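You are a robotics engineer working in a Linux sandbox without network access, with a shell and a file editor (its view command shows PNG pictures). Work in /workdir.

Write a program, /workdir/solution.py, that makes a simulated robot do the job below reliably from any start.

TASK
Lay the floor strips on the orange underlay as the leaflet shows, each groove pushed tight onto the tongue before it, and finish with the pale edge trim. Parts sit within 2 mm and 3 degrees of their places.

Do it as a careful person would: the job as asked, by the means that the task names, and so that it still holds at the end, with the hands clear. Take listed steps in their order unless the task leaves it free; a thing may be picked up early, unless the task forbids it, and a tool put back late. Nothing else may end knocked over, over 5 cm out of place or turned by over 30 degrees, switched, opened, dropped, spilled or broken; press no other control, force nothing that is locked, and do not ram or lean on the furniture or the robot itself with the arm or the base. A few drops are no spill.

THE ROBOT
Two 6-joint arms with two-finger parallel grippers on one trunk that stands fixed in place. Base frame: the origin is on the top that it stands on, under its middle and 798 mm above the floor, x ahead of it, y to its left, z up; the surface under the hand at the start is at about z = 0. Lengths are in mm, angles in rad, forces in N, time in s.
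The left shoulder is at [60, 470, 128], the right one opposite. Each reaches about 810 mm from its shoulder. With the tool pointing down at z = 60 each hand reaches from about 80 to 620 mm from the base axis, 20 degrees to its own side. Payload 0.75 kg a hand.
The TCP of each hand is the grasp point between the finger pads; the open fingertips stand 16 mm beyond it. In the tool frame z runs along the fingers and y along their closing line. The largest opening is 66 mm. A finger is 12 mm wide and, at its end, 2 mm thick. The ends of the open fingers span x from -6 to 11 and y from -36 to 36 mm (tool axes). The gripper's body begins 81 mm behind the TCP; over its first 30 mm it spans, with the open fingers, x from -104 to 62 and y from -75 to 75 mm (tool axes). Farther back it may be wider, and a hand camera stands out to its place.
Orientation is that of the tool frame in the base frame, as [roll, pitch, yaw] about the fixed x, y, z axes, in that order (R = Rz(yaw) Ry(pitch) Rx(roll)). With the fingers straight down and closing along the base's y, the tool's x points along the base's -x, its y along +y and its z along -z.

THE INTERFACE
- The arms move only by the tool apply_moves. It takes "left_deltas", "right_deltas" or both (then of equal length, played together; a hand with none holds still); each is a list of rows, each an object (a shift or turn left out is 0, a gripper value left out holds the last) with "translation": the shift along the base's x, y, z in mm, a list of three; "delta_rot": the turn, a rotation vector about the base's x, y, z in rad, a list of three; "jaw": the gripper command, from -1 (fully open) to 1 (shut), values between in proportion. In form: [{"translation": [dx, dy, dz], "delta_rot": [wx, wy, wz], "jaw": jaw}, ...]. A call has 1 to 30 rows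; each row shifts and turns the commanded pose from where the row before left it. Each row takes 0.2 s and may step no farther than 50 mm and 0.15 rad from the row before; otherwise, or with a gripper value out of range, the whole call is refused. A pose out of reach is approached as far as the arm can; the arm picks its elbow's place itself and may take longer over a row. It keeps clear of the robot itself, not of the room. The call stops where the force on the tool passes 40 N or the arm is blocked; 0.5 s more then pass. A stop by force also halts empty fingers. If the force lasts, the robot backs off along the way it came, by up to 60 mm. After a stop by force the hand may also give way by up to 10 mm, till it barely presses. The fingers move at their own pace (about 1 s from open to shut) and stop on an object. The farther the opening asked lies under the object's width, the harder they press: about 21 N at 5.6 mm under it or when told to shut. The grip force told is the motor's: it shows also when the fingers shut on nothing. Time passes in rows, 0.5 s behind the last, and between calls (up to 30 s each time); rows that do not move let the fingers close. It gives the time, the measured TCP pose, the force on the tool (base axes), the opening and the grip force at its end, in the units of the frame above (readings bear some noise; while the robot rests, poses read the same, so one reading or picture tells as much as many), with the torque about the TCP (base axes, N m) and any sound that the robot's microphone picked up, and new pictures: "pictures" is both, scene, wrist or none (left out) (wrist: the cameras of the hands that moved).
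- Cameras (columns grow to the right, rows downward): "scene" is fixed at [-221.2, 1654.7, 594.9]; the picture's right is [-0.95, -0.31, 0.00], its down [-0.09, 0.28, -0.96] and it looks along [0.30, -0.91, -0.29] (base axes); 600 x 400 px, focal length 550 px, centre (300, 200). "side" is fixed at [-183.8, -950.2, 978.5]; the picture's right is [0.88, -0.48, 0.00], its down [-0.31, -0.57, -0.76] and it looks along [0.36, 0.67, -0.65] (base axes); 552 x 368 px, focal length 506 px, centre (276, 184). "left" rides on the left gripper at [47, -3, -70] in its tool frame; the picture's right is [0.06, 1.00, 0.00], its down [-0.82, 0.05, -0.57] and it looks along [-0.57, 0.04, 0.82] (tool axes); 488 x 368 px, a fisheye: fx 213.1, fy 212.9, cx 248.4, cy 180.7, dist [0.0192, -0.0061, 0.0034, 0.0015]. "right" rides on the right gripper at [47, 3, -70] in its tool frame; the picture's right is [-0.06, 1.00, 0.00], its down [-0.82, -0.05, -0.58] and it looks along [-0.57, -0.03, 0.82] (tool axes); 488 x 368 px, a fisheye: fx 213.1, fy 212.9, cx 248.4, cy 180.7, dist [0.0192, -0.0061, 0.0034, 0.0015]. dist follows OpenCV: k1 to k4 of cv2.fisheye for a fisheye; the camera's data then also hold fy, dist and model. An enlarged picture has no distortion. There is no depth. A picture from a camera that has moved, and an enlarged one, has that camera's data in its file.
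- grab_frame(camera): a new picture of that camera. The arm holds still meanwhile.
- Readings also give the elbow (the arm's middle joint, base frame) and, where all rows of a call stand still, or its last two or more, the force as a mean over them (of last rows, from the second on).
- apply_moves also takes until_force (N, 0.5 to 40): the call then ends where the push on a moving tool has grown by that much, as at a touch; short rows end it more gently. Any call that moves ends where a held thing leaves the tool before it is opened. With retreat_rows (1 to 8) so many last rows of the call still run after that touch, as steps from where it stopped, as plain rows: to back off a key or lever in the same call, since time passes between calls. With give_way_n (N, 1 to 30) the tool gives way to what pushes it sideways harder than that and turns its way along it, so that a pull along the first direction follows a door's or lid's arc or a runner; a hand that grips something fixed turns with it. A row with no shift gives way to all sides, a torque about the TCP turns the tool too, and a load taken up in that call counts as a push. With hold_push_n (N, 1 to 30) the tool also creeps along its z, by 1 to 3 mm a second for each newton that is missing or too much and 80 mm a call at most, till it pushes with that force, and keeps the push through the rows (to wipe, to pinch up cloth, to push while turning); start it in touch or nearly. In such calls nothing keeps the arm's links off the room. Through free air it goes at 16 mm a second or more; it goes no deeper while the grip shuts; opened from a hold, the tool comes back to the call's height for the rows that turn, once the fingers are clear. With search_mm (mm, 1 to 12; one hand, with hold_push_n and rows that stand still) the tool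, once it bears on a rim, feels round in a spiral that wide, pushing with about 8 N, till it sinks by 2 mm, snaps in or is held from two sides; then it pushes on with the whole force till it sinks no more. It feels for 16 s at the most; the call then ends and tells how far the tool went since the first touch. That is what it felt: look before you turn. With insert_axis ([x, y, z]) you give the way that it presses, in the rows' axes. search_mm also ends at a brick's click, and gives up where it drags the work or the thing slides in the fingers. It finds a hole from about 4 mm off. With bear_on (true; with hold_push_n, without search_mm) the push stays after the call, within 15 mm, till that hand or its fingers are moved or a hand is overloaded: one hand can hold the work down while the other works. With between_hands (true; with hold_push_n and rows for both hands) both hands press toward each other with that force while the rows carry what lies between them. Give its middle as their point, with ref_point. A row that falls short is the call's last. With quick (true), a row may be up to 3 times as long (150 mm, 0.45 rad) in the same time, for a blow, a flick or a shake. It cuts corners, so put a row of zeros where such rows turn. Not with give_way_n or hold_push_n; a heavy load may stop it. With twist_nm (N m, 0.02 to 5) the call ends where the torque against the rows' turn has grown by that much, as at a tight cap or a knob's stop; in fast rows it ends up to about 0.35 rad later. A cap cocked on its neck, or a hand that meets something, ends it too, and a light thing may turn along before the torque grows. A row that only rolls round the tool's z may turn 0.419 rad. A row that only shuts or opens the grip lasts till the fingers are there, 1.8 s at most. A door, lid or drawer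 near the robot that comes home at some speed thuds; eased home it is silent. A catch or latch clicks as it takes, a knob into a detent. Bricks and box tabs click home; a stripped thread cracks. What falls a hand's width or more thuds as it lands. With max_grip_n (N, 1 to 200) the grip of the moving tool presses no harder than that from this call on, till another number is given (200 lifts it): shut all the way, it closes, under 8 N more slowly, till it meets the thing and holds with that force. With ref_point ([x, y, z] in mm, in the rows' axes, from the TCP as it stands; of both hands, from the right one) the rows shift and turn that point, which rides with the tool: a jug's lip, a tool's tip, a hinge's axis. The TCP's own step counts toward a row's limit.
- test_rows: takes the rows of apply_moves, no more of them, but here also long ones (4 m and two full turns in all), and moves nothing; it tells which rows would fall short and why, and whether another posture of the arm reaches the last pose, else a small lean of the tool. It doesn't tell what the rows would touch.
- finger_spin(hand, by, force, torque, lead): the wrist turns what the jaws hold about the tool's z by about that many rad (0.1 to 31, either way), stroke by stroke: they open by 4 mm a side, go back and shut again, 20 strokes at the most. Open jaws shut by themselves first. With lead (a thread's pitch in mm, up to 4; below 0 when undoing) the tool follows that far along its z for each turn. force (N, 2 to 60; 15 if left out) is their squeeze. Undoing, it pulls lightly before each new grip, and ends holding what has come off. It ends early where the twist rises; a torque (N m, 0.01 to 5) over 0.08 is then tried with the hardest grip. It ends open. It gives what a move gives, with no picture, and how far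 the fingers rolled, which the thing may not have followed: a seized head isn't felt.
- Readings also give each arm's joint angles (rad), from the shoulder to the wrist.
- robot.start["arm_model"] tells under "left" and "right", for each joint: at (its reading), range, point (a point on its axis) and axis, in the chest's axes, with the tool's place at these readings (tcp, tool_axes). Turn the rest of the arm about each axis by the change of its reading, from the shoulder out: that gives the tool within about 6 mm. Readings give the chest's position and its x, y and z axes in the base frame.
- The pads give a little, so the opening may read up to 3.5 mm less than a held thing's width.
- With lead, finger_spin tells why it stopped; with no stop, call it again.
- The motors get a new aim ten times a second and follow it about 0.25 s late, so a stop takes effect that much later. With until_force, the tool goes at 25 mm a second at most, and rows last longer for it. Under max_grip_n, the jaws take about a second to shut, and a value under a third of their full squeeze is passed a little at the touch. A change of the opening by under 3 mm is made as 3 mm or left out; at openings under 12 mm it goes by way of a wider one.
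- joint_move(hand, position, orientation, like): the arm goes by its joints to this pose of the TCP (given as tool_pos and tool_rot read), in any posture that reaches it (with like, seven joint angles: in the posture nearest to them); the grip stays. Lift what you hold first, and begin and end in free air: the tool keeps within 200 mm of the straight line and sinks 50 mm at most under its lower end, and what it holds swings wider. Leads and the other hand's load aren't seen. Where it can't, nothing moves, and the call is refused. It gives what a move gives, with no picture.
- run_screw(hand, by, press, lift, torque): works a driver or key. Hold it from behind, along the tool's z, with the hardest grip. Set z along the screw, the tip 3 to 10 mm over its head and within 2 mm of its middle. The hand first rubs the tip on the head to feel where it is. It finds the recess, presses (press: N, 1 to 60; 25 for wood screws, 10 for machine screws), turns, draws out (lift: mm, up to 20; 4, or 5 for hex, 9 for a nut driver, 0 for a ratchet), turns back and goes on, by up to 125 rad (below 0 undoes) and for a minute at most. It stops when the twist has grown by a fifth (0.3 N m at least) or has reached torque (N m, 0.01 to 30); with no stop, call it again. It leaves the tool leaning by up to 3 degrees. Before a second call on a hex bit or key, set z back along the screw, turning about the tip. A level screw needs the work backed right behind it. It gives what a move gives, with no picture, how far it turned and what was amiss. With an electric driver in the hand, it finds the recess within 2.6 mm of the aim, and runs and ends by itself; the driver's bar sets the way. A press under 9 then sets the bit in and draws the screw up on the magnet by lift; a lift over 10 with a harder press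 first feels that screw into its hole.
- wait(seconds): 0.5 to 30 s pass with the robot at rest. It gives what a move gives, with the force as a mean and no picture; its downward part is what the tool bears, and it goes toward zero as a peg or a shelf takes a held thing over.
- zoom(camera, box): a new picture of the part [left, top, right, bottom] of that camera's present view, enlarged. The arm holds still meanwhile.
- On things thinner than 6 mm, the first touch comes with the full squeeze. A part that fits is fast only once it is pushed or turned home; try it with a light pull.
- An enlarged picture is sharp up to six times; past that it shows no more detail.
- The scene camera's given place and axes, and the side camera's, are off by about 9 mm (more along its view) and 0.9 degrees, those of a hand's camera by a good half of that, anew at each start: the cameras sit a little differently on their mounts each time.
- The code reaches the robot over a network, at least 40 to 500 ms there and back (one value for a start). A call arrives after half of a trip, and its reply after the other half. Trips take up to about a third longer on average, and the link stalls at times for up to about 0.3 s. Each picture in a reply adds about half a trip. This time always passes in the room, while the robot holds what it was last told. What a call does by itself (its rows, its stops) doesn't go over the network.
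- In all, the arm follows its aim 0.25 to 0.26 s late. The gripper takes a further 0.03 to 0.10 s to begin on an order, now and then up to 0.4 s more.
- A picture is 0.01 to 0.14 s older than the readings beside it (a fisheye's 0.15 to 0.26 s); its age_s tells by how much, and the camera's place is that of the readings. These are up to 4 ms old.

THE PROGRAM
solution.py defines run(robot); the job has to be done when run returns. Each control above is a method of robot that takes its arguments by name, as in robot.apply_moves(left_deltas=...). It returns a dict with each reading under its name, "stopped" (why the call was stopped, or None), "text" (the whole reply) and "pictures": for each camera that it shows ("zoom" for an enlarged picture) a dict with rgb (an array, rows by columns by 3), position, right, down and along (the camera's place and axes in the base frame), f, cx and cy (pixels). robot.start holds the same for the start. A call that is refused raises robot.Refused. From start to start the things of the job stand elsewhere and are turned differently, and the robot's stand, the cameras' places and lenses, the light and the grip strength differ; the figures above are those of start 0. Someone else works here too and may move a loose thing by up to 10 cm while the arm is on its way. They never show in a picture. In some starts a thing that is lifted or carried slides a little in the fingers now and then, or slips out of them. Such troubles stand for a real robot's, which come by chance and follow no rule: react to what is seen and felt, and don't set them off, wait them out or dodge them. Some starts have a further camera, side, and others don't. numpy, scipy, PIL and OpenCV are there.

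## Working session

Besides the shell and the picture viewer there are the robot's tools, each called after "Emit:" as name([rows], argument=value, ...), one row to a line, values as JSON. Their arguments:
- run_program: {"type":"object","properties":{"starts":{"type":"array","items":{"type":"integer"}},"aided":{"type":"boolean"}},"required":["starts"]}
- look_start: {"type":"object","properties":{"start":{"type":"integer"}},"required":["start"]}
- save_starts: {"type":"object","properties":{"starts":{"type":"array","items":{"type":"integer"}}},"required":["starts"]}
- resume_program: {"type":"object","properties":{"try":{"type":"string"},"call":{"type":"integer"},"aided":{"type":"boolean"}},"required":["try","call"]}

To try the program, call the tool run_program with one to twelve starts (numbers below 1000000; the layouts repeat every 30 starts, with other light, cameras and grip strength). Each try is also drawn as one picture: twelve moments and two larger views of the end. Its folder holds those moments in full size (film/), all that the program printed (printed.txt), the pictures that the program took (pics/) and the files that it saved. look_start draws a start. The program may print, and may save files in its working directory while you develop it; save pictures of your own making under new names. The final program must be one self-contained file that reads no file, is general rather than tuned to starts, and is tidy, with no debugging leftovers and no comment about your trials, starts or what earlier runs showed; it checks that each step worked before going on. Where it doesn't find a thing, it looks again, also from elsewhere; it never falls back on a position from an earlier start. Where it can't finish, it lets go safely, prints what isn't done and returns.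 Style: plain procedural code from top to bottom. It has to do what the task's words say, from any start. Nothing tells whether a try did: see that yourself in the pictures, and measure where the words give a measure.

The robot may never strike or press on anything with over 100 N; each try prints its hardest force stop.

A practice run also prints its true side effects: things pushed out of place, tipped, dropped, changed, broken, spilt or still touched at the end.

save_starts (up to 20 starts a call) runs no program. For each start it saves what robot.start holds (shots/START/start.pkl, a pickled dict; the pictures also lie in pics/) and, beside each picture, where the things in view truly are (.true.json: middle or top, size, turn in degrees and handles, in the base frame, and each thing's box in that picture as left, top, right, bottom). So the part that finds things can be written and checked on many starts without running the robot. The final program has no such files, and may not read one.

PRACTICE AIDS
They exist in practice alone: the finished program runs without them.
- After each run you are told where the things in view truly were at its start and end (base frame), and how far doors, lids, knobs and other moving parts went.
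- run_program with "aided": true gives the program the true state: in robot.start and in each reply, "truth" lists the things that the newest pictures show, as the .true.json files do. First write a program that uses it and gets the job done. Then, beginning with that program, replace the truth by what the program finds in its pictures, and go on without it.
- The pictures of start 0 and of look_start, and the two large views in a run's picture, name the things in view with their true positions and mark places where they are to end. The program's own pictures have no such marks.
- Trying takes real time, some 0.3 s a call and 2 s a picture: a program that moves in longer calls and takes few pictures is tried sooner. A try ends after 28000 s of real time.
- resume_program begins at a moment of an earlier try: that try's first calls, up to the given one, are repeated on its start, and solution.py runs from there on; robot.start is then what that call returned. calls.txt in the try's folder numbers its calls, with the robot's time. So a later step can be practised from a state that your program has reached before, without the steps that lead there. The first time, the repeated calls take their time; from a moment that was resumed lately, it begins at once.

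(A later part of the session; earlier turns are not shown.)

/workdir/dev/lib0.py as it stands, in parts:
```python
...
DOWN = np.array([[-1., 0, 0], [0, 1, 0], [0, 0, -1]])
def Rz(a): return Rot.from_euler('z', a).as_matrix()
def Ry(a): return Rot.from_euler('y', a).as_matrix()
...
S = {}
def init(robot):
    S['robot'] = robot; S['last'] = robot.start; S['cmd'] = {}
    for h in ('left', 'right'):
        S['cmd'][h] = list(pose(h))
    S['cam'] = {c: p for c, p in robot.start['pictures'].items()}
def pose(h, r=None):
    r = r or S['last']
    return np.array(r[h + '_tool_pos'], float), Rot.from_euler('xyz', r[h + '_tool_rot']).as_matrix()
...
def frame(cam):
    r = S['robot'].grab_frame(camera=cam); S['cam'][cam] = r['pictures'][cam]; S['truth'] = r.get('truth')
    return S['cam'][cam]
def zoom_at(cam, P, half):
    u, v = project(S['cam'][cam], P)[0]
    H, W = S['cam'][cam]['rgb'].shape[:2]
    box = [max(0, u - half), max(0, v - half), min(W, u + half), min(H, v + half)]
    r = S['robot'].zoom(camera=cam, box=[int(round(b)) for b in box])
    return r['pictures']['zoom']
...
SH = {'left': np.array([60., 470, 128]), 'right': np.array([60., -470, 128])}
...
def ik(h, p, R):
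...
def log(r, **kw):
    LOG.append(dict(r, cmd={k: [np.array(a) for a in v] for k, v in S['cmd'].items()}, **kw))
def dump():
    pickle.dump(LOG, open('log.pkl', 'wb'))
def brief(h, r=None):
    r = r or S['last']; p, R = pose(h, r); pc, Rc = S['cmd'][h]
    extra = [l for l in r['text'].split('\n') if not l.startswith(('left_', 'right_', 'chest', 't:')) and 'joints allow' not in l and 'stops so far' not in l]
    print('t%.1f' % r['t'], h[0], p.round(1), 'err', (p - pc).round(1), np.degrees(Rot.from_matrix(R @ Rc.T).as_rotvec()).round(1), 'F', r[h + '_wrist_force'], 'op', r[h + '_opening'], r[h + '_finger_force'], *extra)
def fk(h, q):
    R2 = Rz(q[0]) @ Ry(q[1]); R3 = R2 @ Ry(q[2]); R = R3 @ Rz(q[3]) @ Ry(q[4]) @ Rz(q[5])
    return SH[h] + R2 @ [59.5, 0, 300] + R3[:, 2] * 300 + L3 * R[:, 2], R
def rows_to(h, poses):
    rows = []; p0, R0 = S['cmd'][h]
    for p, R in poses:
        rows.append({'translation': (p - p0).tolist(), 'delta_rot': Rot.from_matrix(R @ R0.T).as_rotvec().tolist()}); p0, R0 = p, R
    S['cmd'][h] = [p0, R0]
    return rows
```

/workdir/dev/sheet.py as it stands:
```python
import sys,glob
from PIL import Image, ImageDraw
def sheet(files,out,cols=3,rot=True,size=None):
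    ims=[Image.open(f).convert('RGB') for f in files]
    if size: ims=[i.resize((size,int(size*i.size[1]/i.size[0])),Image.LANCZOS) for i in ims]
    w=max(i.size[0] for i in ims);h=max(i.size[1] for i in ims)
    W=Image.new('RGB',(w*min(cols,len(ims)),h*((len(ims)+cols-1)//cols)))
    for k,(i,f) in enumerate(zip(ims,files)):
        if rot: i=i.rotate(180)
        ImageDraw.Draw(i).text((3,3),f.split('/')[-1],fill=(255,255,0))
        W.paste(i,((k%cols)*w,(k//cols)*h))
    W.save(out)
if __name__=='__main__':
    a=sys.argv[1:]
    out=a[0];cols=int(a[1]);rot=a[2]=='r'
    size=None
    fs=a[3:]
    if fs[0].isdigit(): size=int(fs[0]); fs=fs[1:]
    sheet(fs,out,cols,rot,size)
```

```bash
cd /workdir; cat > dev/an4.py <<'EOF'
import sys,glob; sys.path.insert(0,'dev')
from lib0 import *
from scipy.optimize import least_squares
np.set_printoptions(precision=1,suppress=True,linewidth=200)
def levers(h,q):
    R2=Rz(q[0])@Ry(q[1]);R3=R2@Ry(q[2]);R4=R3@Rz(q[3]);R=R4@Ry(q[4])@Rz(q[5])
    E=R2@[59.5,0,300];W=E+R3[:,2]*300;rad=Rz(q[0])[:,0]
    t=R[:,2]@rad
    return np.array([0,(E@rad*.8+W@rad+t*60)/600,((W-E)@rad+t*60)/300,np.cross(R[:,2],[0,0,-1])@R3[:,2],np.cross(R[:,2],[0,0,-1])@R4[:,1],0])
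for f in sorted(glob.glob('runs/008*/log.pkl')):
  L=pickle.load(open(f,'rb'))
  for h in ('left','right'):
    D=[r for r in L[1:] if r['steps']]
    def res(x):
        out=[];C=[]
        qc=np.array([ik(h,r['cmd'][h][0]+x[:3],r['cmd'][h][1]@Rot.from_rotvec(x[3:]*1e-3).as_matrix()) for r in D])
        E=(Q-qc)*1000
        for j in range(6):
            A=np.c_[np.ones(len(D)),T[:,j],-Sg[:,j],-Sg[:,j]*np.abs(T[:,j])]
            c=np.linalg.lstsq(A,E[:,j],rcond=None)[0];out.append(E[:,j]-A@c);C.append(c)
        return np.array(out),C
    Q=np.array([ik(h,*pose(h,r)) for r in D]);T=np.array([levers(h,q) for q in Q]);Sg=np.array([np.sign(r['tq'][h][1]-r['tq'][h][0]) for r in D])
    s=least_squares(lambda x:np.r_[res(x)[0].ravel(),x[:3]*2],np.zeros(6),diff_step=None,x_scale=1)
    o,C=res(s.x);print(f,h,len(D),s.x,'sd',o.std(1),'sd0',res(np.zeros(6))[0].std(1), 'init',Rot.from_matrix(DOWN.T@pose(h,L[0])[1]).as_rotvec()*1000);print('   ',*C)
EOF
python3 dev/an4.py
```

```text
runs/008_start2/log.pkl left 70 [-1.6  0.6 11.   7.2 -5.8 26.5] sd [3.8 2.8 3.9 2.5 4.4 4.8] sd0 [ 5.5  5.7  7.2  6.6  8.5 10.6] init [-10.6   7.   -0.6]
    [1.7 0.  3.8 0. ] [ 4.4 16.8 10.6 11.5] [  9.2  -0.7  19.1 -10.7] [ 0.1 12.   3.7 -4.7] [-2.8 -0.6  3.4  7.1] [-25.    0.    3.1   0. ]
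runs/008_start2/log.pkl right 70 [ 0.6 -0.1  6.3 -4.8 -8.2 12. ] sd [4.2 3.9 3.3 2.3 3.8 5.4] sd0 [ 7.1  5.2  4.5  9.3  5.5 13.2] init [ 6.6  5.  -0.6]
    [-0.   0.   3.6  0. ] [ 1.5 20.2 10.4 12.2] [ 18.7 -12.2   7.9   0.1] [-0.1  8.   2.   7.2] [1.5 6.  5.8 0.2] [-12.2   0.    4.3   0. ]
runs/008_start3/log.pkl left 70 [-1.4  0.8  8.5  9.9 -4.6 17.9] sd [4.3 3.6 4.4 2.5 4.6 5.4] sd0 [ 5.9  6.9  6.1  7.7  7.6 10.4] init [-10.6   9.    1.6]
    [1.2 0.  4.5 0. ] [-1.7 21.3  9.  13.1] [ 8.4 -7.3  8.3  1. ] [-0.3  6.3  3.5 -6.3] [ 9.   8.1  6.4 -6.7] [-15.9   0.    4.4   0. ]
runs/008_start3/log.pkl right 70 [-1.5 -0.6  5.4 -3.1 -9.6 12.4] sd [3.5 3.6 4.  2.2 3.7 4.3] sd0 [4.9 5.8 6.7 6.4 6.2 6.9] init [ 7.6  5.  -0.6]
    [-1.6  0.   3.2  0. ] [ 5.1 17.8  7.7 12.3] [10.5 -9.8  9.3 -0.3] [ 0.6  9.8  3.8 -0. ] [3.8 1.5 5.5 0.9] [-14.    0.    4.4   0. ]
runs/008_start6/log.pkl left 70 [-1.3  1.1  5.2  7.3 -7.   0.5] sd [3.8 3.5 3.6 2.7 2.9 4.6] sd0 [ 8.9  6.2  5.4  7.4  7.  12. ] init [-10.6   9.    1.6]
    [1.3 0.  3.  0. ] [ 3.2 18.4 14.1  4.1] [ 26.2 -30.6  17.   -7.8] [ 0.7 12.6  3.7  1.5] [11.2 11.9  3.7  7.7] [-1.2  0.   5.8  0. ]
runs/008_start6/log.pkl right 70 [-0.3 -0.9  6.4 -8.4 -4.1 -0.8] sd [3.3 3.  3.6 2.5 3.8 4.5] sd0 [5.  5.5 5.7 6.3 8.1 7.5] init [8.6 9.  0.4]
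    [-0.8  0.   4.2  0. ] [ 3.2 16.9  9.6 11.8] [-0.1  2.8 18.4 -9. ] [ 1.1  9.6  3.2 -1.9] [4.6 5.2 5.9 2.9] [-0.6  0.   5.3  0. ]
runs/008_start7/log.pkl left 70 [-1.1  1.5  9.5  5.4 -9.  29.3] sd [3.3 3.5 4.5 2.3 3.6 4.5] sd0 [ 4.5  5.   7.5  6.6  8.  10.2] init [-10.6   5.    1.6]
    [-1.5  0.   3.   0. ] [ 4.3 15.   8.  11.8] [ 55.6 -50.6  16.2  -5.5] [-1.1  5.2  2.4  6.4] [-0.1  9.7  5.7 -2.9] [-28.2   0.    4.4   0. ]
runs/008_start7/log.pkl right 70 [ 0.5  0.2  7.9 -6.2 -4.6 28.5] sd [4.  3.4 3.6 2.3 4.1 5.2] sd0 [5.9 4.6 4.5 5.9 5.5 9.3] init [ 8.6  7.  -1.6]
    [-2.6  0.   3.8  0. ] [-0.8 23.8 10.8  9.2] [ 11.5  -1.9  37.4 -29.2] [-0.2  5.6  2.6  2.9] [-1.7  0.3  7.1 -6.9] [-32.3   0.    3.3   0. ]
```

```bash
cd /workdir; cat > dev/an5.py <<'EOF'
import sys,glob; sys.path.insert(0,'dev')
from lib0 import *
np.set_printoptions(precision=0,suppress=True,linewidth=200)
L=pickle.load(open('runs/008_start6/log.pkl','rb'))
h='right'
for i,r in enumerate(L[1:40]):
    qc=ik(h,r['cmd'][h][0]+[-.3,-.9,6.4],r['cmd'][h][1]@Rot.from_rotvec([-.0084,-.0041,0]).as_matrix());q=ik(h,*pose(h,r));dq=(r['tq'][h][1]-r['tq'][h][0])*1000
    print(r['steps'],'%.1f'%(r['t']-L[i]['t']),' '.join('%5d'%x for x in dq/max(1,r['steps'])),' |',' '.join('%4d'%x for x in 1000*(q-qc)), ' |',' '.join('%5.2f'%x for x in q))
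EOF
python3 dev/an5.py
```

```text
6 5.0   -12   -24    66   -24   -15  -114  |    0   27  -12    3    8    0  |  0.66 -0.24  2.16 -0.13  1.40  0.04
0 1.2   -77  -147   400  -145   -92  -685  |    0   26   -7    2    6    0  |  0.66 -0.24  2.17 -0.14  1.39  0.04
2 1.1    17   -51    49    21   -35    38  |   -6   20   -7   -3    7  -12  |  0.68 -0.35  2.27 -0.10  1.33  0.11
9 2.5   -18    30   -25    -6   -22  -130  |    0   -5   10    3   13    1  |  0.53 -0.09  2.05 -0.15  1.13 -1.05
2 1.3   -24    49   -30    34   -41    49  |   -1   -5   17    0    8  -10  |  0.48  0.01  2.00 -0.08  1.04 -0.96
9 2.5    -6   -15    14    16    -6    90  |    1   30   -7   -3    9   -9  |  0.42 -0.10  2.12  0.06  0.98 -0.15
2 1.1   -17   -50    45    35    26    29  |    6   24   -6   -5    0   -4  |  0.39 -0.21  2.21  0.13  1.02 -0.08
0 1.1   -34  -101    91    71    52    59  |    0   21   -2    0    1   -5  |  0.39 -0.21  2.21  0.13  1.03 -0.08
9 2.6    22   -10    17     7   -29   -99  |   -8   22  -10    0   18   -1  |  0.58 -0.30  2.35  0.21  0.79 -0.98
2 1.2    17    43   -56    29    33   -22  |   -3   -6   12   -2    0    4  |  0.62 -0.24  2.26  0.26  0.83 -1.01
11 2.9   -23   -21    12    12    26    83  |    7   23   -6   -3   -6   -3  |  0.37 -0.46  2.39  0.40  1.12 -0.10
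2 1.1   -24    44   -48   -38    28   -48  |   10    0   10    0   -5   14  |  0.32 -0.39  2.31  0.33  1.17 -0.18
10 2.7   -25   -26    10     4    18    92  |    3   12   -3   -4   -1   -3  |  0.06 -0.64  2.40  0.36  1.36  0.74
0 1.2  -259  -260   109    42   186   924  |    1   11   -2   -2    0   -4  |  0.06 -0.64  2.40  0.36  1.36  0.74
3 1.3   -16   -28    21   -26   -28   -14  |    2   16   -8    2    9    6  |  0.01 -0.72  2.46  0.29  1.28  0.70
4 1.5    34    67   -59   -23    53   -23  |    0   -7   12    0   -6    8  |  0.15 -0.47  2.24  0.19  1.48  0.61
2 1.1    22    50   -52   -35   -38    34  |   -5   -3   15    4    6  -10  |  0.19 -0.36  2.14  0.13  1.42  0.66
8 2.3   -22    34   -33    15   -19  -120  |    1   -4   16   -3    7    2  |  0.02 -0.08  1.87  0.25  1.26 -0.30
3 1.3    12    38    25   -24   -25    19  |    0   -5   -7    3   12    0  |  0.05  0.02  1.93  0.18  1.19 -0.24
0 1.2    38   114    76   -72   -77    59  |    2   -3   -4    2    8    0  |  0.05  0.03  1.93  0.18  1.19 -0.24
6 1.9   -14   -18    34   -27   -41   109  |    4   25   -5   -1   14   -4  | -0.03 -0.06  2.14  0.01  0.94  0.40
3 1.3   -19   -34   -21   -16   -17    22  |    0   27   13    5   10   -9  | -0.09 -0.16  2.09 -0.03  0.88  0.46
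6 1.9     7    34   -20   -23    38   106  |    4   -2   12    1   -2    6  | -0.04  0.02  1.97 -0.18  1.10  1.13
3 1.3    16    39   -34   -18   -32    13  |   -4    2   11    4    9   -1  |  0.00  0.14  1.87 -0.23  1.01  1.16
11 2.9    -8   -14    15    17   -18    95  |    1   29   -5    3   13  -15  | -0.08  0.01  2.01 -0.06  0.82  2.21
0 1.2   -92  -157   168   189  -203  1048  |    1   28   -4    0   13   -2  | -0.08  0.01  2.01 -0.06  0.82  2.23
3 1.3    10    34   -33   -15    20    14  |   -6   -2   14    7   -2  -11  | -0.06  0.09  1.93 -0.10  0.86  2.26
5 1.7    11   -52    26    12    58   -86  |  -10   23    4    2  -11   -3  | -0.00 -0.15  2.06 -0.04  1.15  1.83
2 1.1    20   -54    56   -26   -38    30  |   -8   23   -4    7    8   -8  |  0.04 -0.26  2.16 -0.09  1.09  1.88
7 2.1    41   -33    36     7    27    26  |   -5   18   -4   -3   -3   -3  |  0.34 -0.50  2.41 -0.05  1.28  2.08
2 1.1    27    54   -46   -34    23   -30  |   -7   -7   14    4   -2   -1  |  0.39 -0.42  2.34 -0.11  1.33  2.02
0 1.2    55   108   -92   -68    47   -60  |   -5   -4   12    2   -1   -1  |  0.39 -0.42  2.34 -0.11  1.33  2.02
8 2.3   -15   -22    21    17   -14  -127  |    2   15   -8   -3   12    7  |  0.26 -0.58  2.49  0.03  1.23  1.00
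2 1.1   -23    53   -40   -39    39    22  |    0   -5   10    2   -3   -5  |  0.22 -0.49  2.43 -0.05  1.29  1.03
3 1.5    73    48   -72    14    76    23  |   -3   -3    9   -5    0   -2  |  0.44 -0.34  2.21 -0.01  1.52  1.11
1 0.9   -39   -96   113    60   -74   -52  |    6   22  -14   -8   16    8  |  0.40 -0.41  2.30  0.04  1.46  1.07
9 2.5   -19   -30    16     8   -37  -114  |    0   15   -6   -1   11    6  |  0.21 -0.68  2.45  0.14  1.12  0.02
0 1.2  -171  -270   148    77  -341 -1032  |    0   14   -5   -3    9    3  |  0.21 -0.68  2.45  0.14  1.12  0.02
3 1.3    12    31    20    24    27    26  |   -7   -3   -4   -3   -2  -10  |  0.25 -0.61  2.51  0.21  1.19  0.09
```

```bash
cd /workdir; cat > dev/an6.py <<'EOF'
import sys,glob; sys.path.insert(0,'dev')
from lib0 import *
np.set_printoptions(precision=2,suppress=True,linewidth=200)
def jac(h,q):
    p,R=fk(h,q);J=np.zeros((6,6))
    for j in range(6):
        p1,R1=fk(h,q+np.eye(6)[j]*1e-5);J[:3,j]=(p1-p)/1e-5/1000;J[3:,j]=Rot.from_matrix(R1@R.T).as_rotvec()/1e-5
    return J
for f,h,x in (('runs/008_start6/log.pkl','right',[-.3,-.9,6.4,-8.4,-4.1,0]),('runs/008_start7/log.pkl','left',[-1.1,1.5,9.5,5.4,-9,0])):
    L=pickle.load(open(f,'rb'))[1:];x=np.array(x)
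    E=[];T=[];Q=[];Sg=[]
    for r in L:
        qc=ik(h,r['cmd'][h][0]+x[:3],r['cmd'][h][1]@Rot.from_rotvec(x[3:]*1e-3).as_matrix());q=ik(h,*pose(h,r))
        E.append(q-qc);T.append(jac(h,q).T@np.r_[r[h+'_wrist_force'],r[h+'_wrist_torque']]);Q.append(q);Sg.append(np.sign(r['tq'][h][1]-r['tq'][h][0]))
    E=np.array(E);T=np.array(T);Q=np.array(Q);Sg=np.array(Sg)
    for j in range(6):
        A=np.c_[E[:,j],np.ones(len(E)),np.sin(Q[:,1]+.2),np.sin(Q[:,1]+Q[:,2])];c=np.linalg.lstsq(A,T[:,j],rcond=None)[0]
        print(h,j,c,'res',(T[:,j]-A@c).std().round(3),'tau+',T[Sg[:,j]>0,j].mean().round(2),T[Sg[:,j]>0,j].std().round(2),'tau-',T[Sg[:,j]<0,j].mean().round(2),T[Sg[:,j]<0,j].std().round(2))
EOF
python3 dev/an6.py
```

```text
right 0 [14.79  0.1  -0.16 -0.11] res 0.228 tau+ -0.11 0.23 tau- 0.08 0.22
right 1 [-0.59 -4.49  0.71  4.96] res 0.44 tau+ 0.23 0.52 tau- 0.11 0.45
right 2 [148.02   2.51   0.17  -3.08] res 0.645 tau+ -1.56 0.41 tau- 1.56 0.55
right 3 [ 3.31 -0.1  -0.25  0.11] res 0.158 tau+ 0.01 0.18 tau- 0.02 0.15
right 4 [-7.77 -2.65  1.15  2.7 ] res 0.841 tau+ -0.21 0.88 tau- -0.13 0.87
right 5 [ 1.28  0.03  0.02 -0.02] res 0.024 tau+ -0.01 0.03 tau- 0.01 0.02
left 0 [-5.89  0.02 -0.14 -0.03] res 0.251 tau+ -0.04 0.25 tau- 0.01 0.26
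left 1 [-12.48  -1.51   0.36   1.88] res 0.408 tau+ 0.34 0.44 tau- -0.02 0.41
left 2 [146.05  -4.69  -1.06   3.9 ] res 0.881 tau+ -1.75 0.38 tau- 1.85 0.45
left 3 [ 3.58 -0.65  0.01  0.7 ] res 0.168 tau+ -0.03 0.13 tau- 0.05 0.19
left 4 [-21.4   -1.48   0.54   1.38] res 0.965 tau+ 0.24 0.97 tau- -0.4 0.91
left 5 [ 1.44  0.03  0.01 -0.04] res 0.025 tau+ -0.01 0.02 tau- 0.01 0.02
```

```bash
cd /workdir && cat >> dev/lib0.py <<'EOF'
OFF = {'left': np.radians([-1.48, .06, .45, 2.21, -2.15, 1.49]), 'right': np.radians([-.19, .55, -.36, -.37, 1.16, -.9])}
BIAS = {h: np.zeros((2, 6)) for h in SH}
def band(q):
    R2 = Ry(q[1]); R3 = R2 @ Ry(q[2]); R4 = R3 @ Rz(q[3]); z = (R4 @ Ry(q[4]))[:, 2]
    lever = ((R2 @ [59.5, 0, 300])[0] * 1.8 + R3[0, 2] * 300 + z[0] * 60) / 600
    m = np.cross(z, [0, 0, -1])
    return np.array([0, 3 + 19 * lever, 3, 9 * m @ R3[:, 2], 3 + 6 * m @ R4[:, 1], 0]) / 1000, np.array([3.5, 10 + 10.5 * abs(lever), 10, 3, 5, 4.5]) / 1000
def joints(h): return ik(h, *pose(h))
def true_pose(h): return fk(h, joints(h) + OFF[h])
def drive(h, p=None, R=None, jaw=None, step=25, rstep=.11, extra=0, learn=True, start=None, **kw):
    p0, R0 = start or true_pose(h); q0 = joints(h) if start is None else ik(h, *start) - OFF[h]
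    p = S['goal'][h][0] if p is None else np.array(p, float); R = S['goal'][h][1] if R is None else R
    S.setdefault('goal', {})[h] = p, R
    w = Rot.from_matrix(R @ R0.T).as_rotvec()
    n = int(max(1, np.ceil(np.linalg.norm(p - p0) / step), np.ceil(np.linalg.norm(w) / rstep)))
    poses = []; last = S['cmd'][h]
    for k in range(1, n + 1):
        q = ik(h, p0 + (p - p0) * k / n, Rot.from_rotvec(w * k / n).as_matrix() @ R0) - OFF[h]
        c, wd = band(q); d = np.clip((q - q0) / .002, -1, 1); q0 = q
        b = BIAS[h][0] * (1 - d) / 2 + BIAS[h][1] * (1 + d) / 2
        pc, Rc = fk(h, q - c - b + wd * d)
        ww = Rot.from_matrix(Rc @ last[1].T).as_rotvec(); m = int(max(np.linalg.norm(pc - last[0]) / 49, np.linalg.norm(ww) / .148)) + 1
        poses += [(last[0] + (pc - last[0]) * j / m, Rot.from_rotvec(ww * j / m).as_matrix() @ last[1]) for j in range(1, m + 1)]
        last = pc, Rc
    rows = rows_to(h, poses) + [{} for _ in range(extra)]
    if jaw is not None: rows[0]['jaw'] = jaw
    while rows:
        r = S['robot'].apply_moves(**{h + '_deltas': rows[:30]}, **kw); rows = rows[30:]; S['last'] = r
        if r['stopped'] or 'out of reach' in r['text']:
            S['cmd'][h] = list(pose(h)); learn = False; break
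    if learn:
        e = joints(h) - q
        for j in range(6):
            if abs(d[j]) == 1: BIAS[h][int(d[j] > 0), j] += .35 * e[j]
    log(r, hand=h, goal=(p, R))
    return r
def jaws(h, jaw, **kw):
    r = S['robot'].apply_moves(**{h + '_deltas': [{'jaw': jaw}]}, **kw); S['last'] = r; log(r, hand=h); return r
def jmove(h, p, R):
    r = S['robot'].joint_move(hand=h, position=[float(x) for x in p], orientation=Rot.from_matrix(R).as_euler('xyz').tolist()); S['last'] = r
    S['cmd'][h] = [np.array(p, float), R]; S.setdefault('goal', {})[h] = np.array(p, float), R
    return r
OUT = open('out.txt', 'w')
def say(*a): print(*a, file=OUT, flush=True)
def tb(h, tag=''):
    r = S['last']; p, R = true_pose(h); pg, Rg = S['goal'][h]
    extra = [l for l in r['text'].split('\n') if not l.startswith(('left_', 'right_', 'chest', 't:')) and 'joints allow' not in l and 'stops so far' not in l]
    say(tag, 't%.1f' % r['t'], h[0], p.round(1), 'err', (p - pg).round(1), np.degrees(Rot.from_matrix(R @ Rg.T).as_rotvec()).round(1), 'F', r[h + '_wrist_force'], 'op', r[h + '_opening'], r[h + '_finger_force'], *extra)
EOF
cat > dev/e5.py <<'EOF'
def run(robot):
    init(robot); h = 'right'
    r = jmove('left', [300, 200, 150], Rz(-1.2) @ DOWN); brief('left')
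    r = jmove(h, [290, -243, 130], DOWN); brief(h)
    R = Rz(np.radians(-2)) @ DOWN
    drive(h, [290, -243, 70], R); tb(h)
    drive(h, pictures='wrist'); tb(h)
    drive(h, [290, -243, 35]); tb(h)
    for z in (30, 27, 24, 21, 18, 15, 12):
        drive(h, [290, -243, z], learn=False); tb(h, 'down')
    drive(h, [290, -243, 25], learn=False); tb(h)
    jaws(h, 1); tb(h, 'shut')
    frame(h)
    drive(h, [290, -243, 100], pictures='wrist'); tb(h)
    R = Rz(np.pi / 2) @ DOWN
    drive(h, [395, -90, 100], R); tb(h)
    drive(h, [395, -90, 65], R); tb(h)
    drive(h, pictures='wrist'); tb(h)
    drive('left', [360, 110, 75], Rz(-1.4) @ Ry(-.35) @ DOWN); tb('left')
    frame('left'); zoom_at('left', [395, -50, 45], 50)
    for z in (52, 48, 45):
        drive(h, [395, -90, z], learn=False); tb(h, 'down')
    zoom_at('left', [395, -50, 45], 50)
    for y in range(-93, -112, -3):
        drive(h, [395, y, 45], learn=False); tb(h, 'side')
    frame(h)
    drive(h, [395, -101, 46], learn=False); tb(h)
    jaws(h, -0.8); tb(h, 'open')
    frame(h)
    drive(h, [395, -101, 80]); tb(h)
    drive(h, [352, -101, 80], jaw=1, extra=3); tb(h)
    drive(h, [352, -101, 55]); tb(h)
    drive(h, [352, -101, 49], pictures='wrist'); tb(h)
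    for x in list(range(360, 385, 6)) + list(range(386, 412, 2)):
        drive(h, [x, -101, 49], learn=False); tb(h, 'push')
        if x in (378, 392, 400, 410): zoom_at('left', [430, -40, 45], 30)
    drive(h, [370, -101, 50], learn=False); tb(h)
    drive(h, [400, -101, 90], jaw=-1, extra=3, pictures='wrist'); tb(h)
    zoom_at('left', [440, -35, 45], 20)
    dump()
EOF
cat dev/lib0.py dev/e5.py > solution.py
```

```text
(no output)
```

Emit:
run_program(starts=[2])

```text
start 2: the program ran to its end; ended at 72 s after 66 calls; force stops 7, the hardest at 60 N; side effects: none; picture: runs/009_start2/film.png
truly, at the start (base frame, mm): sample bay middle [351.0, -30.0, 36.0], turned -90.0 degrees; long floor strip middle [290.0, -243.0, 17.0], turned -92.0 degrees; long floor strip middle [290.0, -323.0, 17.0], turned -89.0 degrees; short floor strip middle [326.0, 257.0, 17.0], turned 56.0 degrees; long floor strip middle [279.0, -462.0, 16.0], turned 5.0 degrees; short floor strip middle [470.0, 248.0, 17.0], turned -70.0 degrees; long floor strip middle [460.0, -243.0, 17.0], turned -89.0 degrees; long floor strip middle [460.0, -323.0, 17.0], turned -92.0 degrees; short floor strip middle [446.0, 424.0, 13.0], turned 105.0 degrees; long floor strip middle [528.0, -472.0, 14.0], turned -97.0 degrees; short floor strip middle [285.0, 391.0, 17.0], turned -38.0 degrees; pale edge trim middle [365.0, 175.0, 17.0], turned -90.0 degrees; grey work board middle [495.0, -30.0, 5.0], turned -90.0 degrees; leaflet middle [684.0, -30.0, 142.0], turned -90.0 degrees
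truly, at the end (base frame, mm): sample bay middle [350.0, -30.0, 36.0], turned -90.0 degrees; long floor strip middle [265.0, -251.0, 17.0], turned -91.0 degrees; long floor strip middle [290.0, -323.0, 17.0], turned -89.0 degrees; short floor strip middle [326.0, 257.0, 17.0], turned 56.0 degrees; long floor strip middle [279.0, -462.0, 16.0], turned 5.0 degrees; short floor strip middle [470.0, 248.0, 17.0], turned -70.0 degrees; long floor strip middle [460.0, -243.0, 17.0], turned -89.0 degrees; long floor strip middle [460.0, -323.0, 17.0], turned -92.0 degrees; short floor strip middle [446.0, 424.0, 13.0], turned 105.0 degrees; long floor strip middle [528.0, -472.0, 14.0], turned -97.0 degrees; short floor strip middle [285.0, 391.0, 17.0], turned -38.0 degrees; pale edge trim middle [365.0, 175.0, 17.0], turned -90.0 degrees; grey work board middle [495.0, -30.0, 5.0], turned -90.0 degrees; leaflet middle [684.0, -30.0, 142.0], turned -90.0 degrees
t2.0 l [299.5 198.7 137.8] err [ -0.5  -1.3 -12.2] [ 1.6  1.4 -0. ] F [3.7, -5.4, 0.7] op 66.0 0.0
t3.5 r [ 290.9 -244.2  120.4] err [ 0.9 -1.2 -9.6] [-1.5  1.4 -0.2] F [4.0, 4.0, 0.6] op 66.0 0.0
```

```bash
cd /workdir; d=$(ls -d runs/* | tail -1); cat $d/out.txt | cut -c1-200; ls $d/pics/*.png | xargs -n1 basename | tr '\n' ' '
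```

```text
 t4.7 r [ 288.5 -245.5   72.2] err [-1.5 -2.5  2.2] [-0.1  0.3 -0. ] F [-0.3, 1.2, 1.9] op 66.0 0.1
 t5.6 r [ 289.7 -242.9   71. ] err [-0.3  0.1  1. ] [ 0.1 -0.  -0.2] F [-2.4, -3.3, 0.7] op 66.0 0.1
 t6.9 r [ 288.7 -244.1   38.2] err [-1.3 -1.1  3.2] [-0.   0.   0.3] F [-3.3, -1.9, 26.8] op 66.0 0.2
down t8.1 r [ 290.  -243.6   38.8] err [ 0.  -0.6  8.8] [ 0.2 -0.5 -0.9] F [-0.7, 0.4, 8.6] op 66.0 0.0 stopped in row 1 (right hand): the force on the tool passed its limit at 44 N (the readings are 
down t9.4 r [ 291.  -243.1   39.1] err [ 1.  -0.1 12.1] [ 0.7 -1.  -0.7] F [-0.3, 1.1, 7.0] op 66.0 0.1 stopped in row 1 (right hand): the force on the tool passed its limit at 47 N (the readings are 
down t10.6 r [ 291.8 -242.1   39.2] err [ 1.8  0.9 15.2] [ 1.  -1.3 -0.8] F [0.0, 0.6, 8.0] op 66.0 0.1 stopped in row 1 (right hand): the force on the tool passed its limit at 50 N (the readings are 
down t11.9 r [ 292.2 -241.7   39.4] err [ 2.2  1.3 18.4] [ 1.2 -1.6 -0.7] F [-0.5, -0.5, 9.1] op 66.0 0.1 stopped in row 1 (right hand): the force on the tool passed its limit at 55 N (the readings ar
down t13.2 r [ 293.8 -240.3   40. ] err [ 3.8  2.7 22. ] [ 1.7 -2.  -0.7] F [-0.7, 1.7, 9.1] op 66.0 0.1 stopped in row 1 (right hand): the force on the tool passed its limit at 48 N (the readings are
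down t14.6 r [ 294.  -240.    40.1] err [ 4.   3.  25.1] [ 1.9 -2.1 -0.2] F [-0.3, -0.3, 11.0] op 66.0 0.1 stopped in row 2 (right hand): the force on the tool passed its limit at 60 N (the readings a
down t15.8 r [ 294.8 -239.8   40.3] err [ 4.8  3.2 28.3] [ 2.1 -2.5 -0.7] F [-1.2, 0.7, 9.6] op 66.0 0.1 stopped in row 2 (right hand): the force on the tool passed its limit at 47 N (the readings are
 t16.8 r [ 294.7 -239.4   39.6] err [ 4.7  3.6 14.6] [ 1.7 -1.9  0.1] F [-9.4, -7.9, 25.7] op 66.0 0.0
shut t18.6 r [ 297.6 -242.5   38.3] err [ 7.6  0.5 13.3] [ 1.3 -1.6  0.8] F [-4.1, -9.4, 23.0] op 0.0 24.8
 t20.3 r [ 292.2 -240.6  103. ] err [2.2 2.4 3. ] [ 0.7 -0.5  0.2] F [1.2, 0.9, -3.3] op 0.0 24.3
 t24.2 r [397.5 -87.7  97.1] err [ 2.5  2.3 -2.9] [-0.2  1.   0.2] F [-5.9, -6.3, -2.2] op 0.0 24.3
 t25.3 r [397.8 -85.9  67.7] err [2.8 4.1 2.7] [0.8 0.2 0.2] F [-0.5, 0.6, 2.0] op 0.0 23.5
 t26.5 r [397.3 -86.2  66.9] err [2.3 3.8 1.9] [0.4 0.2 0.2] F [6.3, 6.2, -0.8] op 0.0 24.2
 t28.4 l [359.  108.6  66.5] err [-1.  -1.4 -8.5] [ 1.   0.1 -0. ] F [-4.1, 5.0, 1.0] op 66.0 0.0
down t30.2 r [396.  -88.5  49.6] err [ 1.   1.5 -2.4] [0.1 0.5 0.2] F [0.7, 0.8, 2.1] op 0.0 24.3
down t31.2 r [396.5 -88.8  46.7] err [ 1.5  1.2 -1.3] [0.2 0.2 0.2] F [6.3, 6.9, -0.2] op 0.0 24.0
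down t32.1 r [396.6 -88.5  46.1] err [1.6 1.5 1.1] [0.4 0.  0.1] F [6.1, 5.6, -0.1] op 0.0 24.8
side t33.5 r [397.6 -92.4  45.5] err [2.6 0.6 0.5] [ 0.5  0.4 -0.2] F [5.5, 7.5, 0.5] op 0.0 24.6
side t34.4 r [396.9 -95.   45.8] err [1.9 1.  0.8] [ 0.6  0.1 -0.2] F [6.4, 6.5, 1.5] op 0.0 23.9
side t35.4 r [394.8 -97.   45.7] err [-0.2  2.   0.7] [0.5 0.  0.2] F [6.2, 6.4, 1.9] op 0.0 23.7
side t36.5 r [ 395.4 -102.2   45.7] err [ 0.4 -0.2  0.7] [ 0.4  0.4 -0. ] F [4.0, 6.9, 2.1] op 0.0 24.0
side t37.4 r [ 395.5 -104.5   45.6] err [0.5 0.5 0.6] [ 0.3  0.  -0.1] F [6.2, 7.6, 0.3] op 0.0 24.3
side t38.4 r [ 395.9 -107.8   45.7] err [0.9 0.2 0.7] [0.5 0.2 0.5] F [4.1, 7.3, 1.8] op 0.0 24.4
side t39.3 r [ 395.9 -109.6   45.9] err [0.9 1.4 0.9] [ 0.7 -0.1  0.1] F [6.2, 7.1, 1.0] op 0.0 23.6
 t40.6 r [ 393.9 -100.6   48.1] err [-1.1  0.4  2.1] [0.1 0.3 0.1] F [-4.6, -5.2, -0.4] op 0.0 24.1
open t43.7 r [394.5 -99.7  47.3] err [-0.5  1.3  1.3] [0.3 0.3 0.1] F [1.2, 1.7, 0.2] op 59.4 0.0
 t45.2 r [396.  -98.9  81. ] err [1.  2.1 1. ] [ 0.1  0.3 -0.2] F [0.8, 1.2, -3.4] op 59.4 0.1
 t46.9 r [352.5 -99.6  79.9] err [ 0.5  1.4 -0.1] [-0.   0.5  0.1] F [5.5, 6.2, -0.5] op 0.0 25.8
 t47.9 r [ 347.5 -101.8   55.8] err [-4.5 -0.8  0.8] [-0.1  0.   0. ] F [1.2, 0.0, 1.9] op 0.0 25.9
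 t49.0 r [ 351.7 -101.1   48. ] err [-0.3 -0.1 -1. ] [0.1 0.1 0.2] F [-3.4, -3.2, 1.1] op 0.0 26.1
push t50.0 r [ 359.1 -102.9   47.9] err [-0.9 -1.9 -1.1] [-0.2  0.5  0.3] F [-3.9, -5.4, -0.2] op 0.0 25.5
push t51.0 r [ 365.6 -103.6   47.6] err [-0.4 -2.6 -1.4] [-0.2  0.5  0.2] F [-4.3, -6.2, -1.0] op 0.0 25.4
push t52.0 r [ 372.5 -103.6   48. ] err [ 0.5 -2.6 -1. ] [-0.2  0.5  0.3] F [-5.6, -4.0, -1.3] op 0.0 25.6
push t52.9 r [ 377.7 -103.5   47.6] err [-0.3 -2.5 -1.4] [-0.5  0.3 -0.2] F [-5.0, -5.4, 0.0] op 0.0 26.3
push t54.2 r [ 382.9 -102.1   47.5] err [-1.1 -1.1 -1.5] [ 0.1  0.7 -0. ] F [-4.3, -4.7, 0.2] op 0.0 25.7
push t55.2 r [ 384.6 -100.5   47.4] err [-1.4  0.5 -1.6] [ 0.1  0.5 -0.1] F [-5.1, -4.9, -0.5] op 0.0 25.5
push t56.2 r [ 390.3 -102.3   50.1] err [ 2.3 -1.3  1.1] [0.1 0.  0.4] F [-2.9, -2.9, -0.7] op 0.0 25.4
push t57.2 r [ 389.5 -102.    46.6] err [-0.5 -1.  -2.4] [-0.2  0.3  0.3] F [-4.5, -4.6, 0.7] op 0.0 25.4
push t58.2 r [ 394.  -102.4   50. ] err [ 2.  -1.4  1. ] [ 0.  -0.  -0.1] F [-5.2, -6.0, -0.7] op 0.0 25.4
push t59.5 r [ 394.1 -100.1   47.2] err [ 0.1  0.9 -1.8] [0.1 0.5 0.1] F [-5.0, -5.3, -0.4] op 0.0 26.0
push t60.5 r [ 398.6 -101.8   50.1] err [ 2.6 -0.8  1.1] [ 0.2 -0.1 -0. ] F [4.7, 5.2, -1.2] op 0.0 25.6
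push t61.6 r [ 398.  -101.3   45.8] err [ 0.  -0.3 -3.2] [-0.1  0.3  0.1] F [-4.9, -6.3, -0.5] op 0.0 25.4
push t62.6 r [ 401.7 -102.4   49.3] err [ 1.7 -1.4  0.3] [-0.   0.3 -0.3] F [-0.4, -0.1, -4.0] op 0.0 25.8
push t64.1 r [ 402.2 -100.    46.6] err [ 0.2  1.  -2.4] [ 0.1 -0.1  0.6] F [-4.4, -5.6, 0.3] op 0.0 25.9
push t65.1 r [ 405.1 -102.3   49.3] err [ 1.1 -1.3  0.3] [ 0.1  0.3 -0.1] F [-3.8, -4.2, -1.7] op 0.0 25.6
push t66.0 r [ 405.1 -100.8   47.2] err [-0.9  0.2 -1.8] [-0.3  0.3  0. ] F [-3.8, -5.6, 0.2] op 0.0 26.0
push t67.0 r [412.9 -99.8  54.9] err [4.9 1.2 5.9] [ 0.7 -0.5  0.1] F [-3.5, -3.3, -1.1] op 0.0 26.0
push t67.9 r [410.  -99.4  46.6] err [-0.   1.6 -2.4] [-0.   0.1  0. ] F [0.6, 0.5, 2.4] op 0.0 25.9
 t69.7 r [369.1 -97.7  50.3] err [-0.9  3.3  0.3] [0.1 0.1 0.1] F [5.5, 5.9, -0.3] op 0.0 25.7
 t71.6 r [ 400.4 -103.4   85.4] err [ 0.4 -2.4 -4.6] [-0.1  0.4  0.3] F [-4.1, -5.8, 0.0] op 66.0 0.0
000_left.png 000_right.png 000_scene.png 000_side.png 004_right.png 018_right.png 019_right.png 023_right.png 025_left.png 026_zoom.png 031_zoom.png 040_right.png 044_right.png 049_right.png 055_zoom.png 062_zoom.png 068_zoom.png 075_zoom.png 077_right.png 078_zoom.png 
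```

```bash
cd /workdir; d=$(ls -d runs/* | tail -1); python3 dev/sheet.py v1.png 3 n $d/pics/{004_right,018_right,023_right,025_left,049_right,077_right}.png; cat $d/calls.txt | head -5
```

```text
1 2.0 s joint_move
2 3.5 s joint_move
3 4.7 s apply_moves
4 5.6 s apply_moves
5 6.9 s apply_moves
```

View /workdir/v1.png

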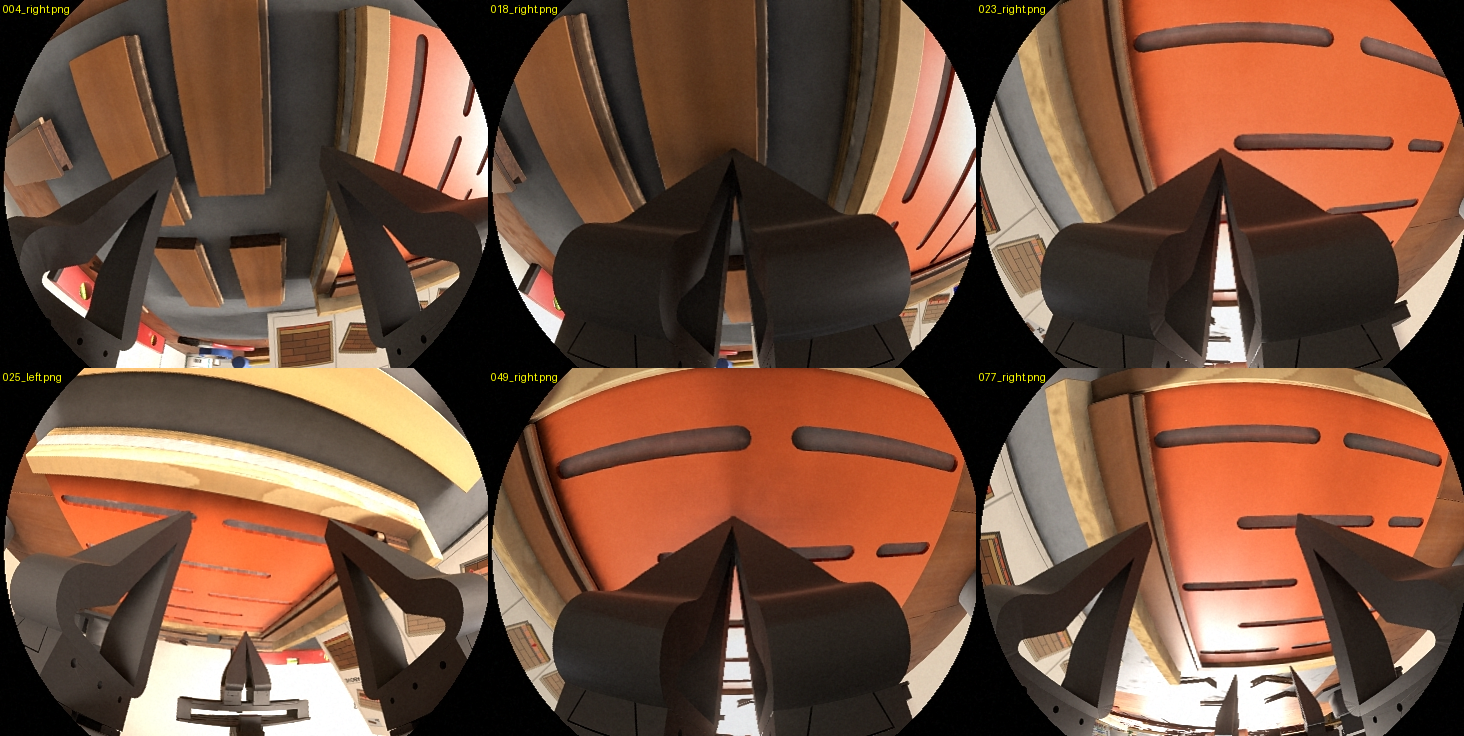

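```bash
cd /workdir && python3 - <<'EOF'
s=open('dev/lib0.py').read()
s=s.replace("p0, R0 = start or true_pose(h);","start = S['goal'][h] if start is True else start\n    p0, R0 = start or true_pose(h);")
open('dev/lib0.py','w').write(s)
EOF
cat > dev/e5.py <<'EOF'
def raw(h, d, n=1, **kw):
    p, R = S['cmd'][h]
    r = S['robot'].apply_moves(**{h + '_deltas': rows_to(h, [(p + np.array(d) * (k + 1) / n, R) for k in range(n)])}, **kw); S['last'] = r
    if r['stopped']: S['cmd'][h] = list(pose(h))
    log(r, hand=h)
    p = pose(h)[0]
    say('raw', d, 't%.1f' % r['t'], true_pose(h)[0].round(1), 'read-cmd', (p - S['cmd'][h][0]).round(1), 'e', ((joints(h) - ik(h, *S['cmd'][h])) * 1000).round(0), r[h + '_wrist_force'], r[h + '_wrist_torque'], r['stopped'] or '')
    return r
def run(robot):
    init(robot); h = 'right'
    r = jmove('left', [300, 200, 150], Rz(-1.2) @ DOWN)
    r = jmove(h, [290, -243, 130], DOWN)
    R = Rz(np.radians(-1)) @ DOWN
    drive(h, [290, -243, 70], R); tb(h)
    drive(h, [265, -250, 70]); tb(h)
    drive(h, [265, -250, 45]); tb(h)
    drive(h, pictures='wrist'); tb(h)
    r = raw(h, [0, 0, -30], 6, until_force=10); say(r['text'])
    for k in range(6): raw(h, [0, 0, -1.5])
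    for k in range(6): raw(h, [0, 0, 2])
    jaws(h, 1); tb(h, 'shut')
    frame(h)
    drive(h, [265, -250, 100], pictures='wrist'); tb(h)
    R = Rz(np.pi / 2) @ DOWN
    drive(h, [395, -90, 100], R); tb(h)
    drive(h, [395, -90, 65], R); tb(h)
    drive(h, pictures='wrist'); tb(h)
    drive('left', [385, 70, 85], Rz(-1.57) @ Ry(-.2) @ DOWN); tb('left')
    frame('left'); zoom_at('left', [395, -50, 45], 50)
    r = raw(h, [0, 0, -30], 6, until_force=8)
    for k in range(3): raw(h, [0, 0, -1.5])
    zoom_at('left', [395, -50, 45], 50)
    p = true_pose(h)[0]; S['goal'][h] = p, R; z = p[2] + 1.5
    drive(h, [395, -93, z], learn=False, start=True); tb(h, 'side')
    for y in range(-96, -112, -3):
        drive(h, [395, y, z], learn=False, start=True); tb(h, 'side')
    frame(h)
    drive(h, [395, -101, z], learn=False, start=True); tb(h)
    jaws(h, -0.8); tb(h, 'open')
    frame(h)
    drive(h, [395, -101, 80]); tb(h)
    drive(h, [352, -101, 80], jaw=1, extra=3); tb(h)
    drive(h, [352, -101, 55]); tb(h)
    drive(h, [352, -101, 49], pictures='wrist'); tb(h)
    for x in list(range(360, 385, 6)) + list(range(386, 412, 2)):
        r = drive(h, [x, -101, 49], learn=False, start=True); tb(h, 'push')
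        if x in (378, 392, 400, 410): zoom_at('left', [430, -40, 45], 30)
        if r['stopped']: break
    drive(h, [370, -101, 50], learn=False); tb(h)
    drive(h, [400, -101, 90], jaw=-1, extra=3, pictures='wrist'); tb(h)
    zoom_at('left', [440, -35, 45], 20)
    dump()
EOF
cat dev/lib0.py dev/e5.py > solution.py
```

```text
(no output)
```

Emit:
run_program(starts=[2])

```text
start 2: the program ran to its end; ended at 76 s after 73 calls; force stops 0; side effects: none; picture: runs/010_start2/film.png
truly, at the start (base frame, mm): sample bay middle [351.0, -30.0, 36.0], turned -90.0 degrees; long floor strip middle [290.0, -243.0, 17.0], turned -92.0 degrees; long floor strip middle [290.0, -323.0, 17.0], turned -89.0 degrees; short floor strip middle [326.0, 257.0, 17.0], turned 56.0 degrees; long floor strip middle [279.0, -462.0, 16.0], turned 5.0 degrees; short floor strip middle [470.0, 248.0, 17.0], turned -70.0 degrees; long floor strip middle [460.0, -243.0, 17.0], turned -89.0 degrees; long floor strip middle [460.0, -323.0, 17.0], turned -92.0 degrees; short floor strip middle [446.0, 424.0, 13.0], turned 105.0 degrees; long floor strip middle [528.0, -472.0, 14.0], turned -97.0 degrees; short floor strip middle [285.0, 391.0, 17.0], turned -38.0 degrees; pale edge trim middle [365.0, 175.0, 17.0], turned -90.0 degrees; grey work board middle [495.0, -30.0, 5.0], turned -90.0 degrees; leaflet middle [684.0, -30.0, 142.0], turned -90.0 degrees
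truly, at the end (base frame, mm): sample bay middle [350.0, -30.0, 36.0], turned -90.0 degrees; long floor strip middle [263.0, -230.0, 17.0], turned -90.0 degrees; long floor strip middle [290.0, -323.0, 17.0], turned -89.0 degrees; short floor strip middle [326.0, 257.0, 17.0], turned 56.0 degrees; long floor strip middle [279.0, -462.0, 16.0], turned 5.0 degrees; short floor strip middle [470.0, 248.0, 17.0], turned -70.0 degrees; long floor strip middle [460.0, -243.0, 17.0], turned -89.0 degrees; long floor strip middle [460.0, -323.0, 17.0], turned -92.0 degrees; short floor strip middle [446.0, 424.0, 13.0], turned 105.0 degrees; long floor strip middle [528.0, -472.0, 14.0], turned -97.0 degrees; short floor strip middle [285.0, 391.0, 17.0], turned -38.0 degrees; pale edge trim middle [365.0, 175.0, 17.0], turned -90.0 degrees; grey work board middle [495.0, -30.0, 5.0], turned -90.0 degrees; leaflet middle [684.0, -30.0, 142.0], turned -90.0 degrees
```

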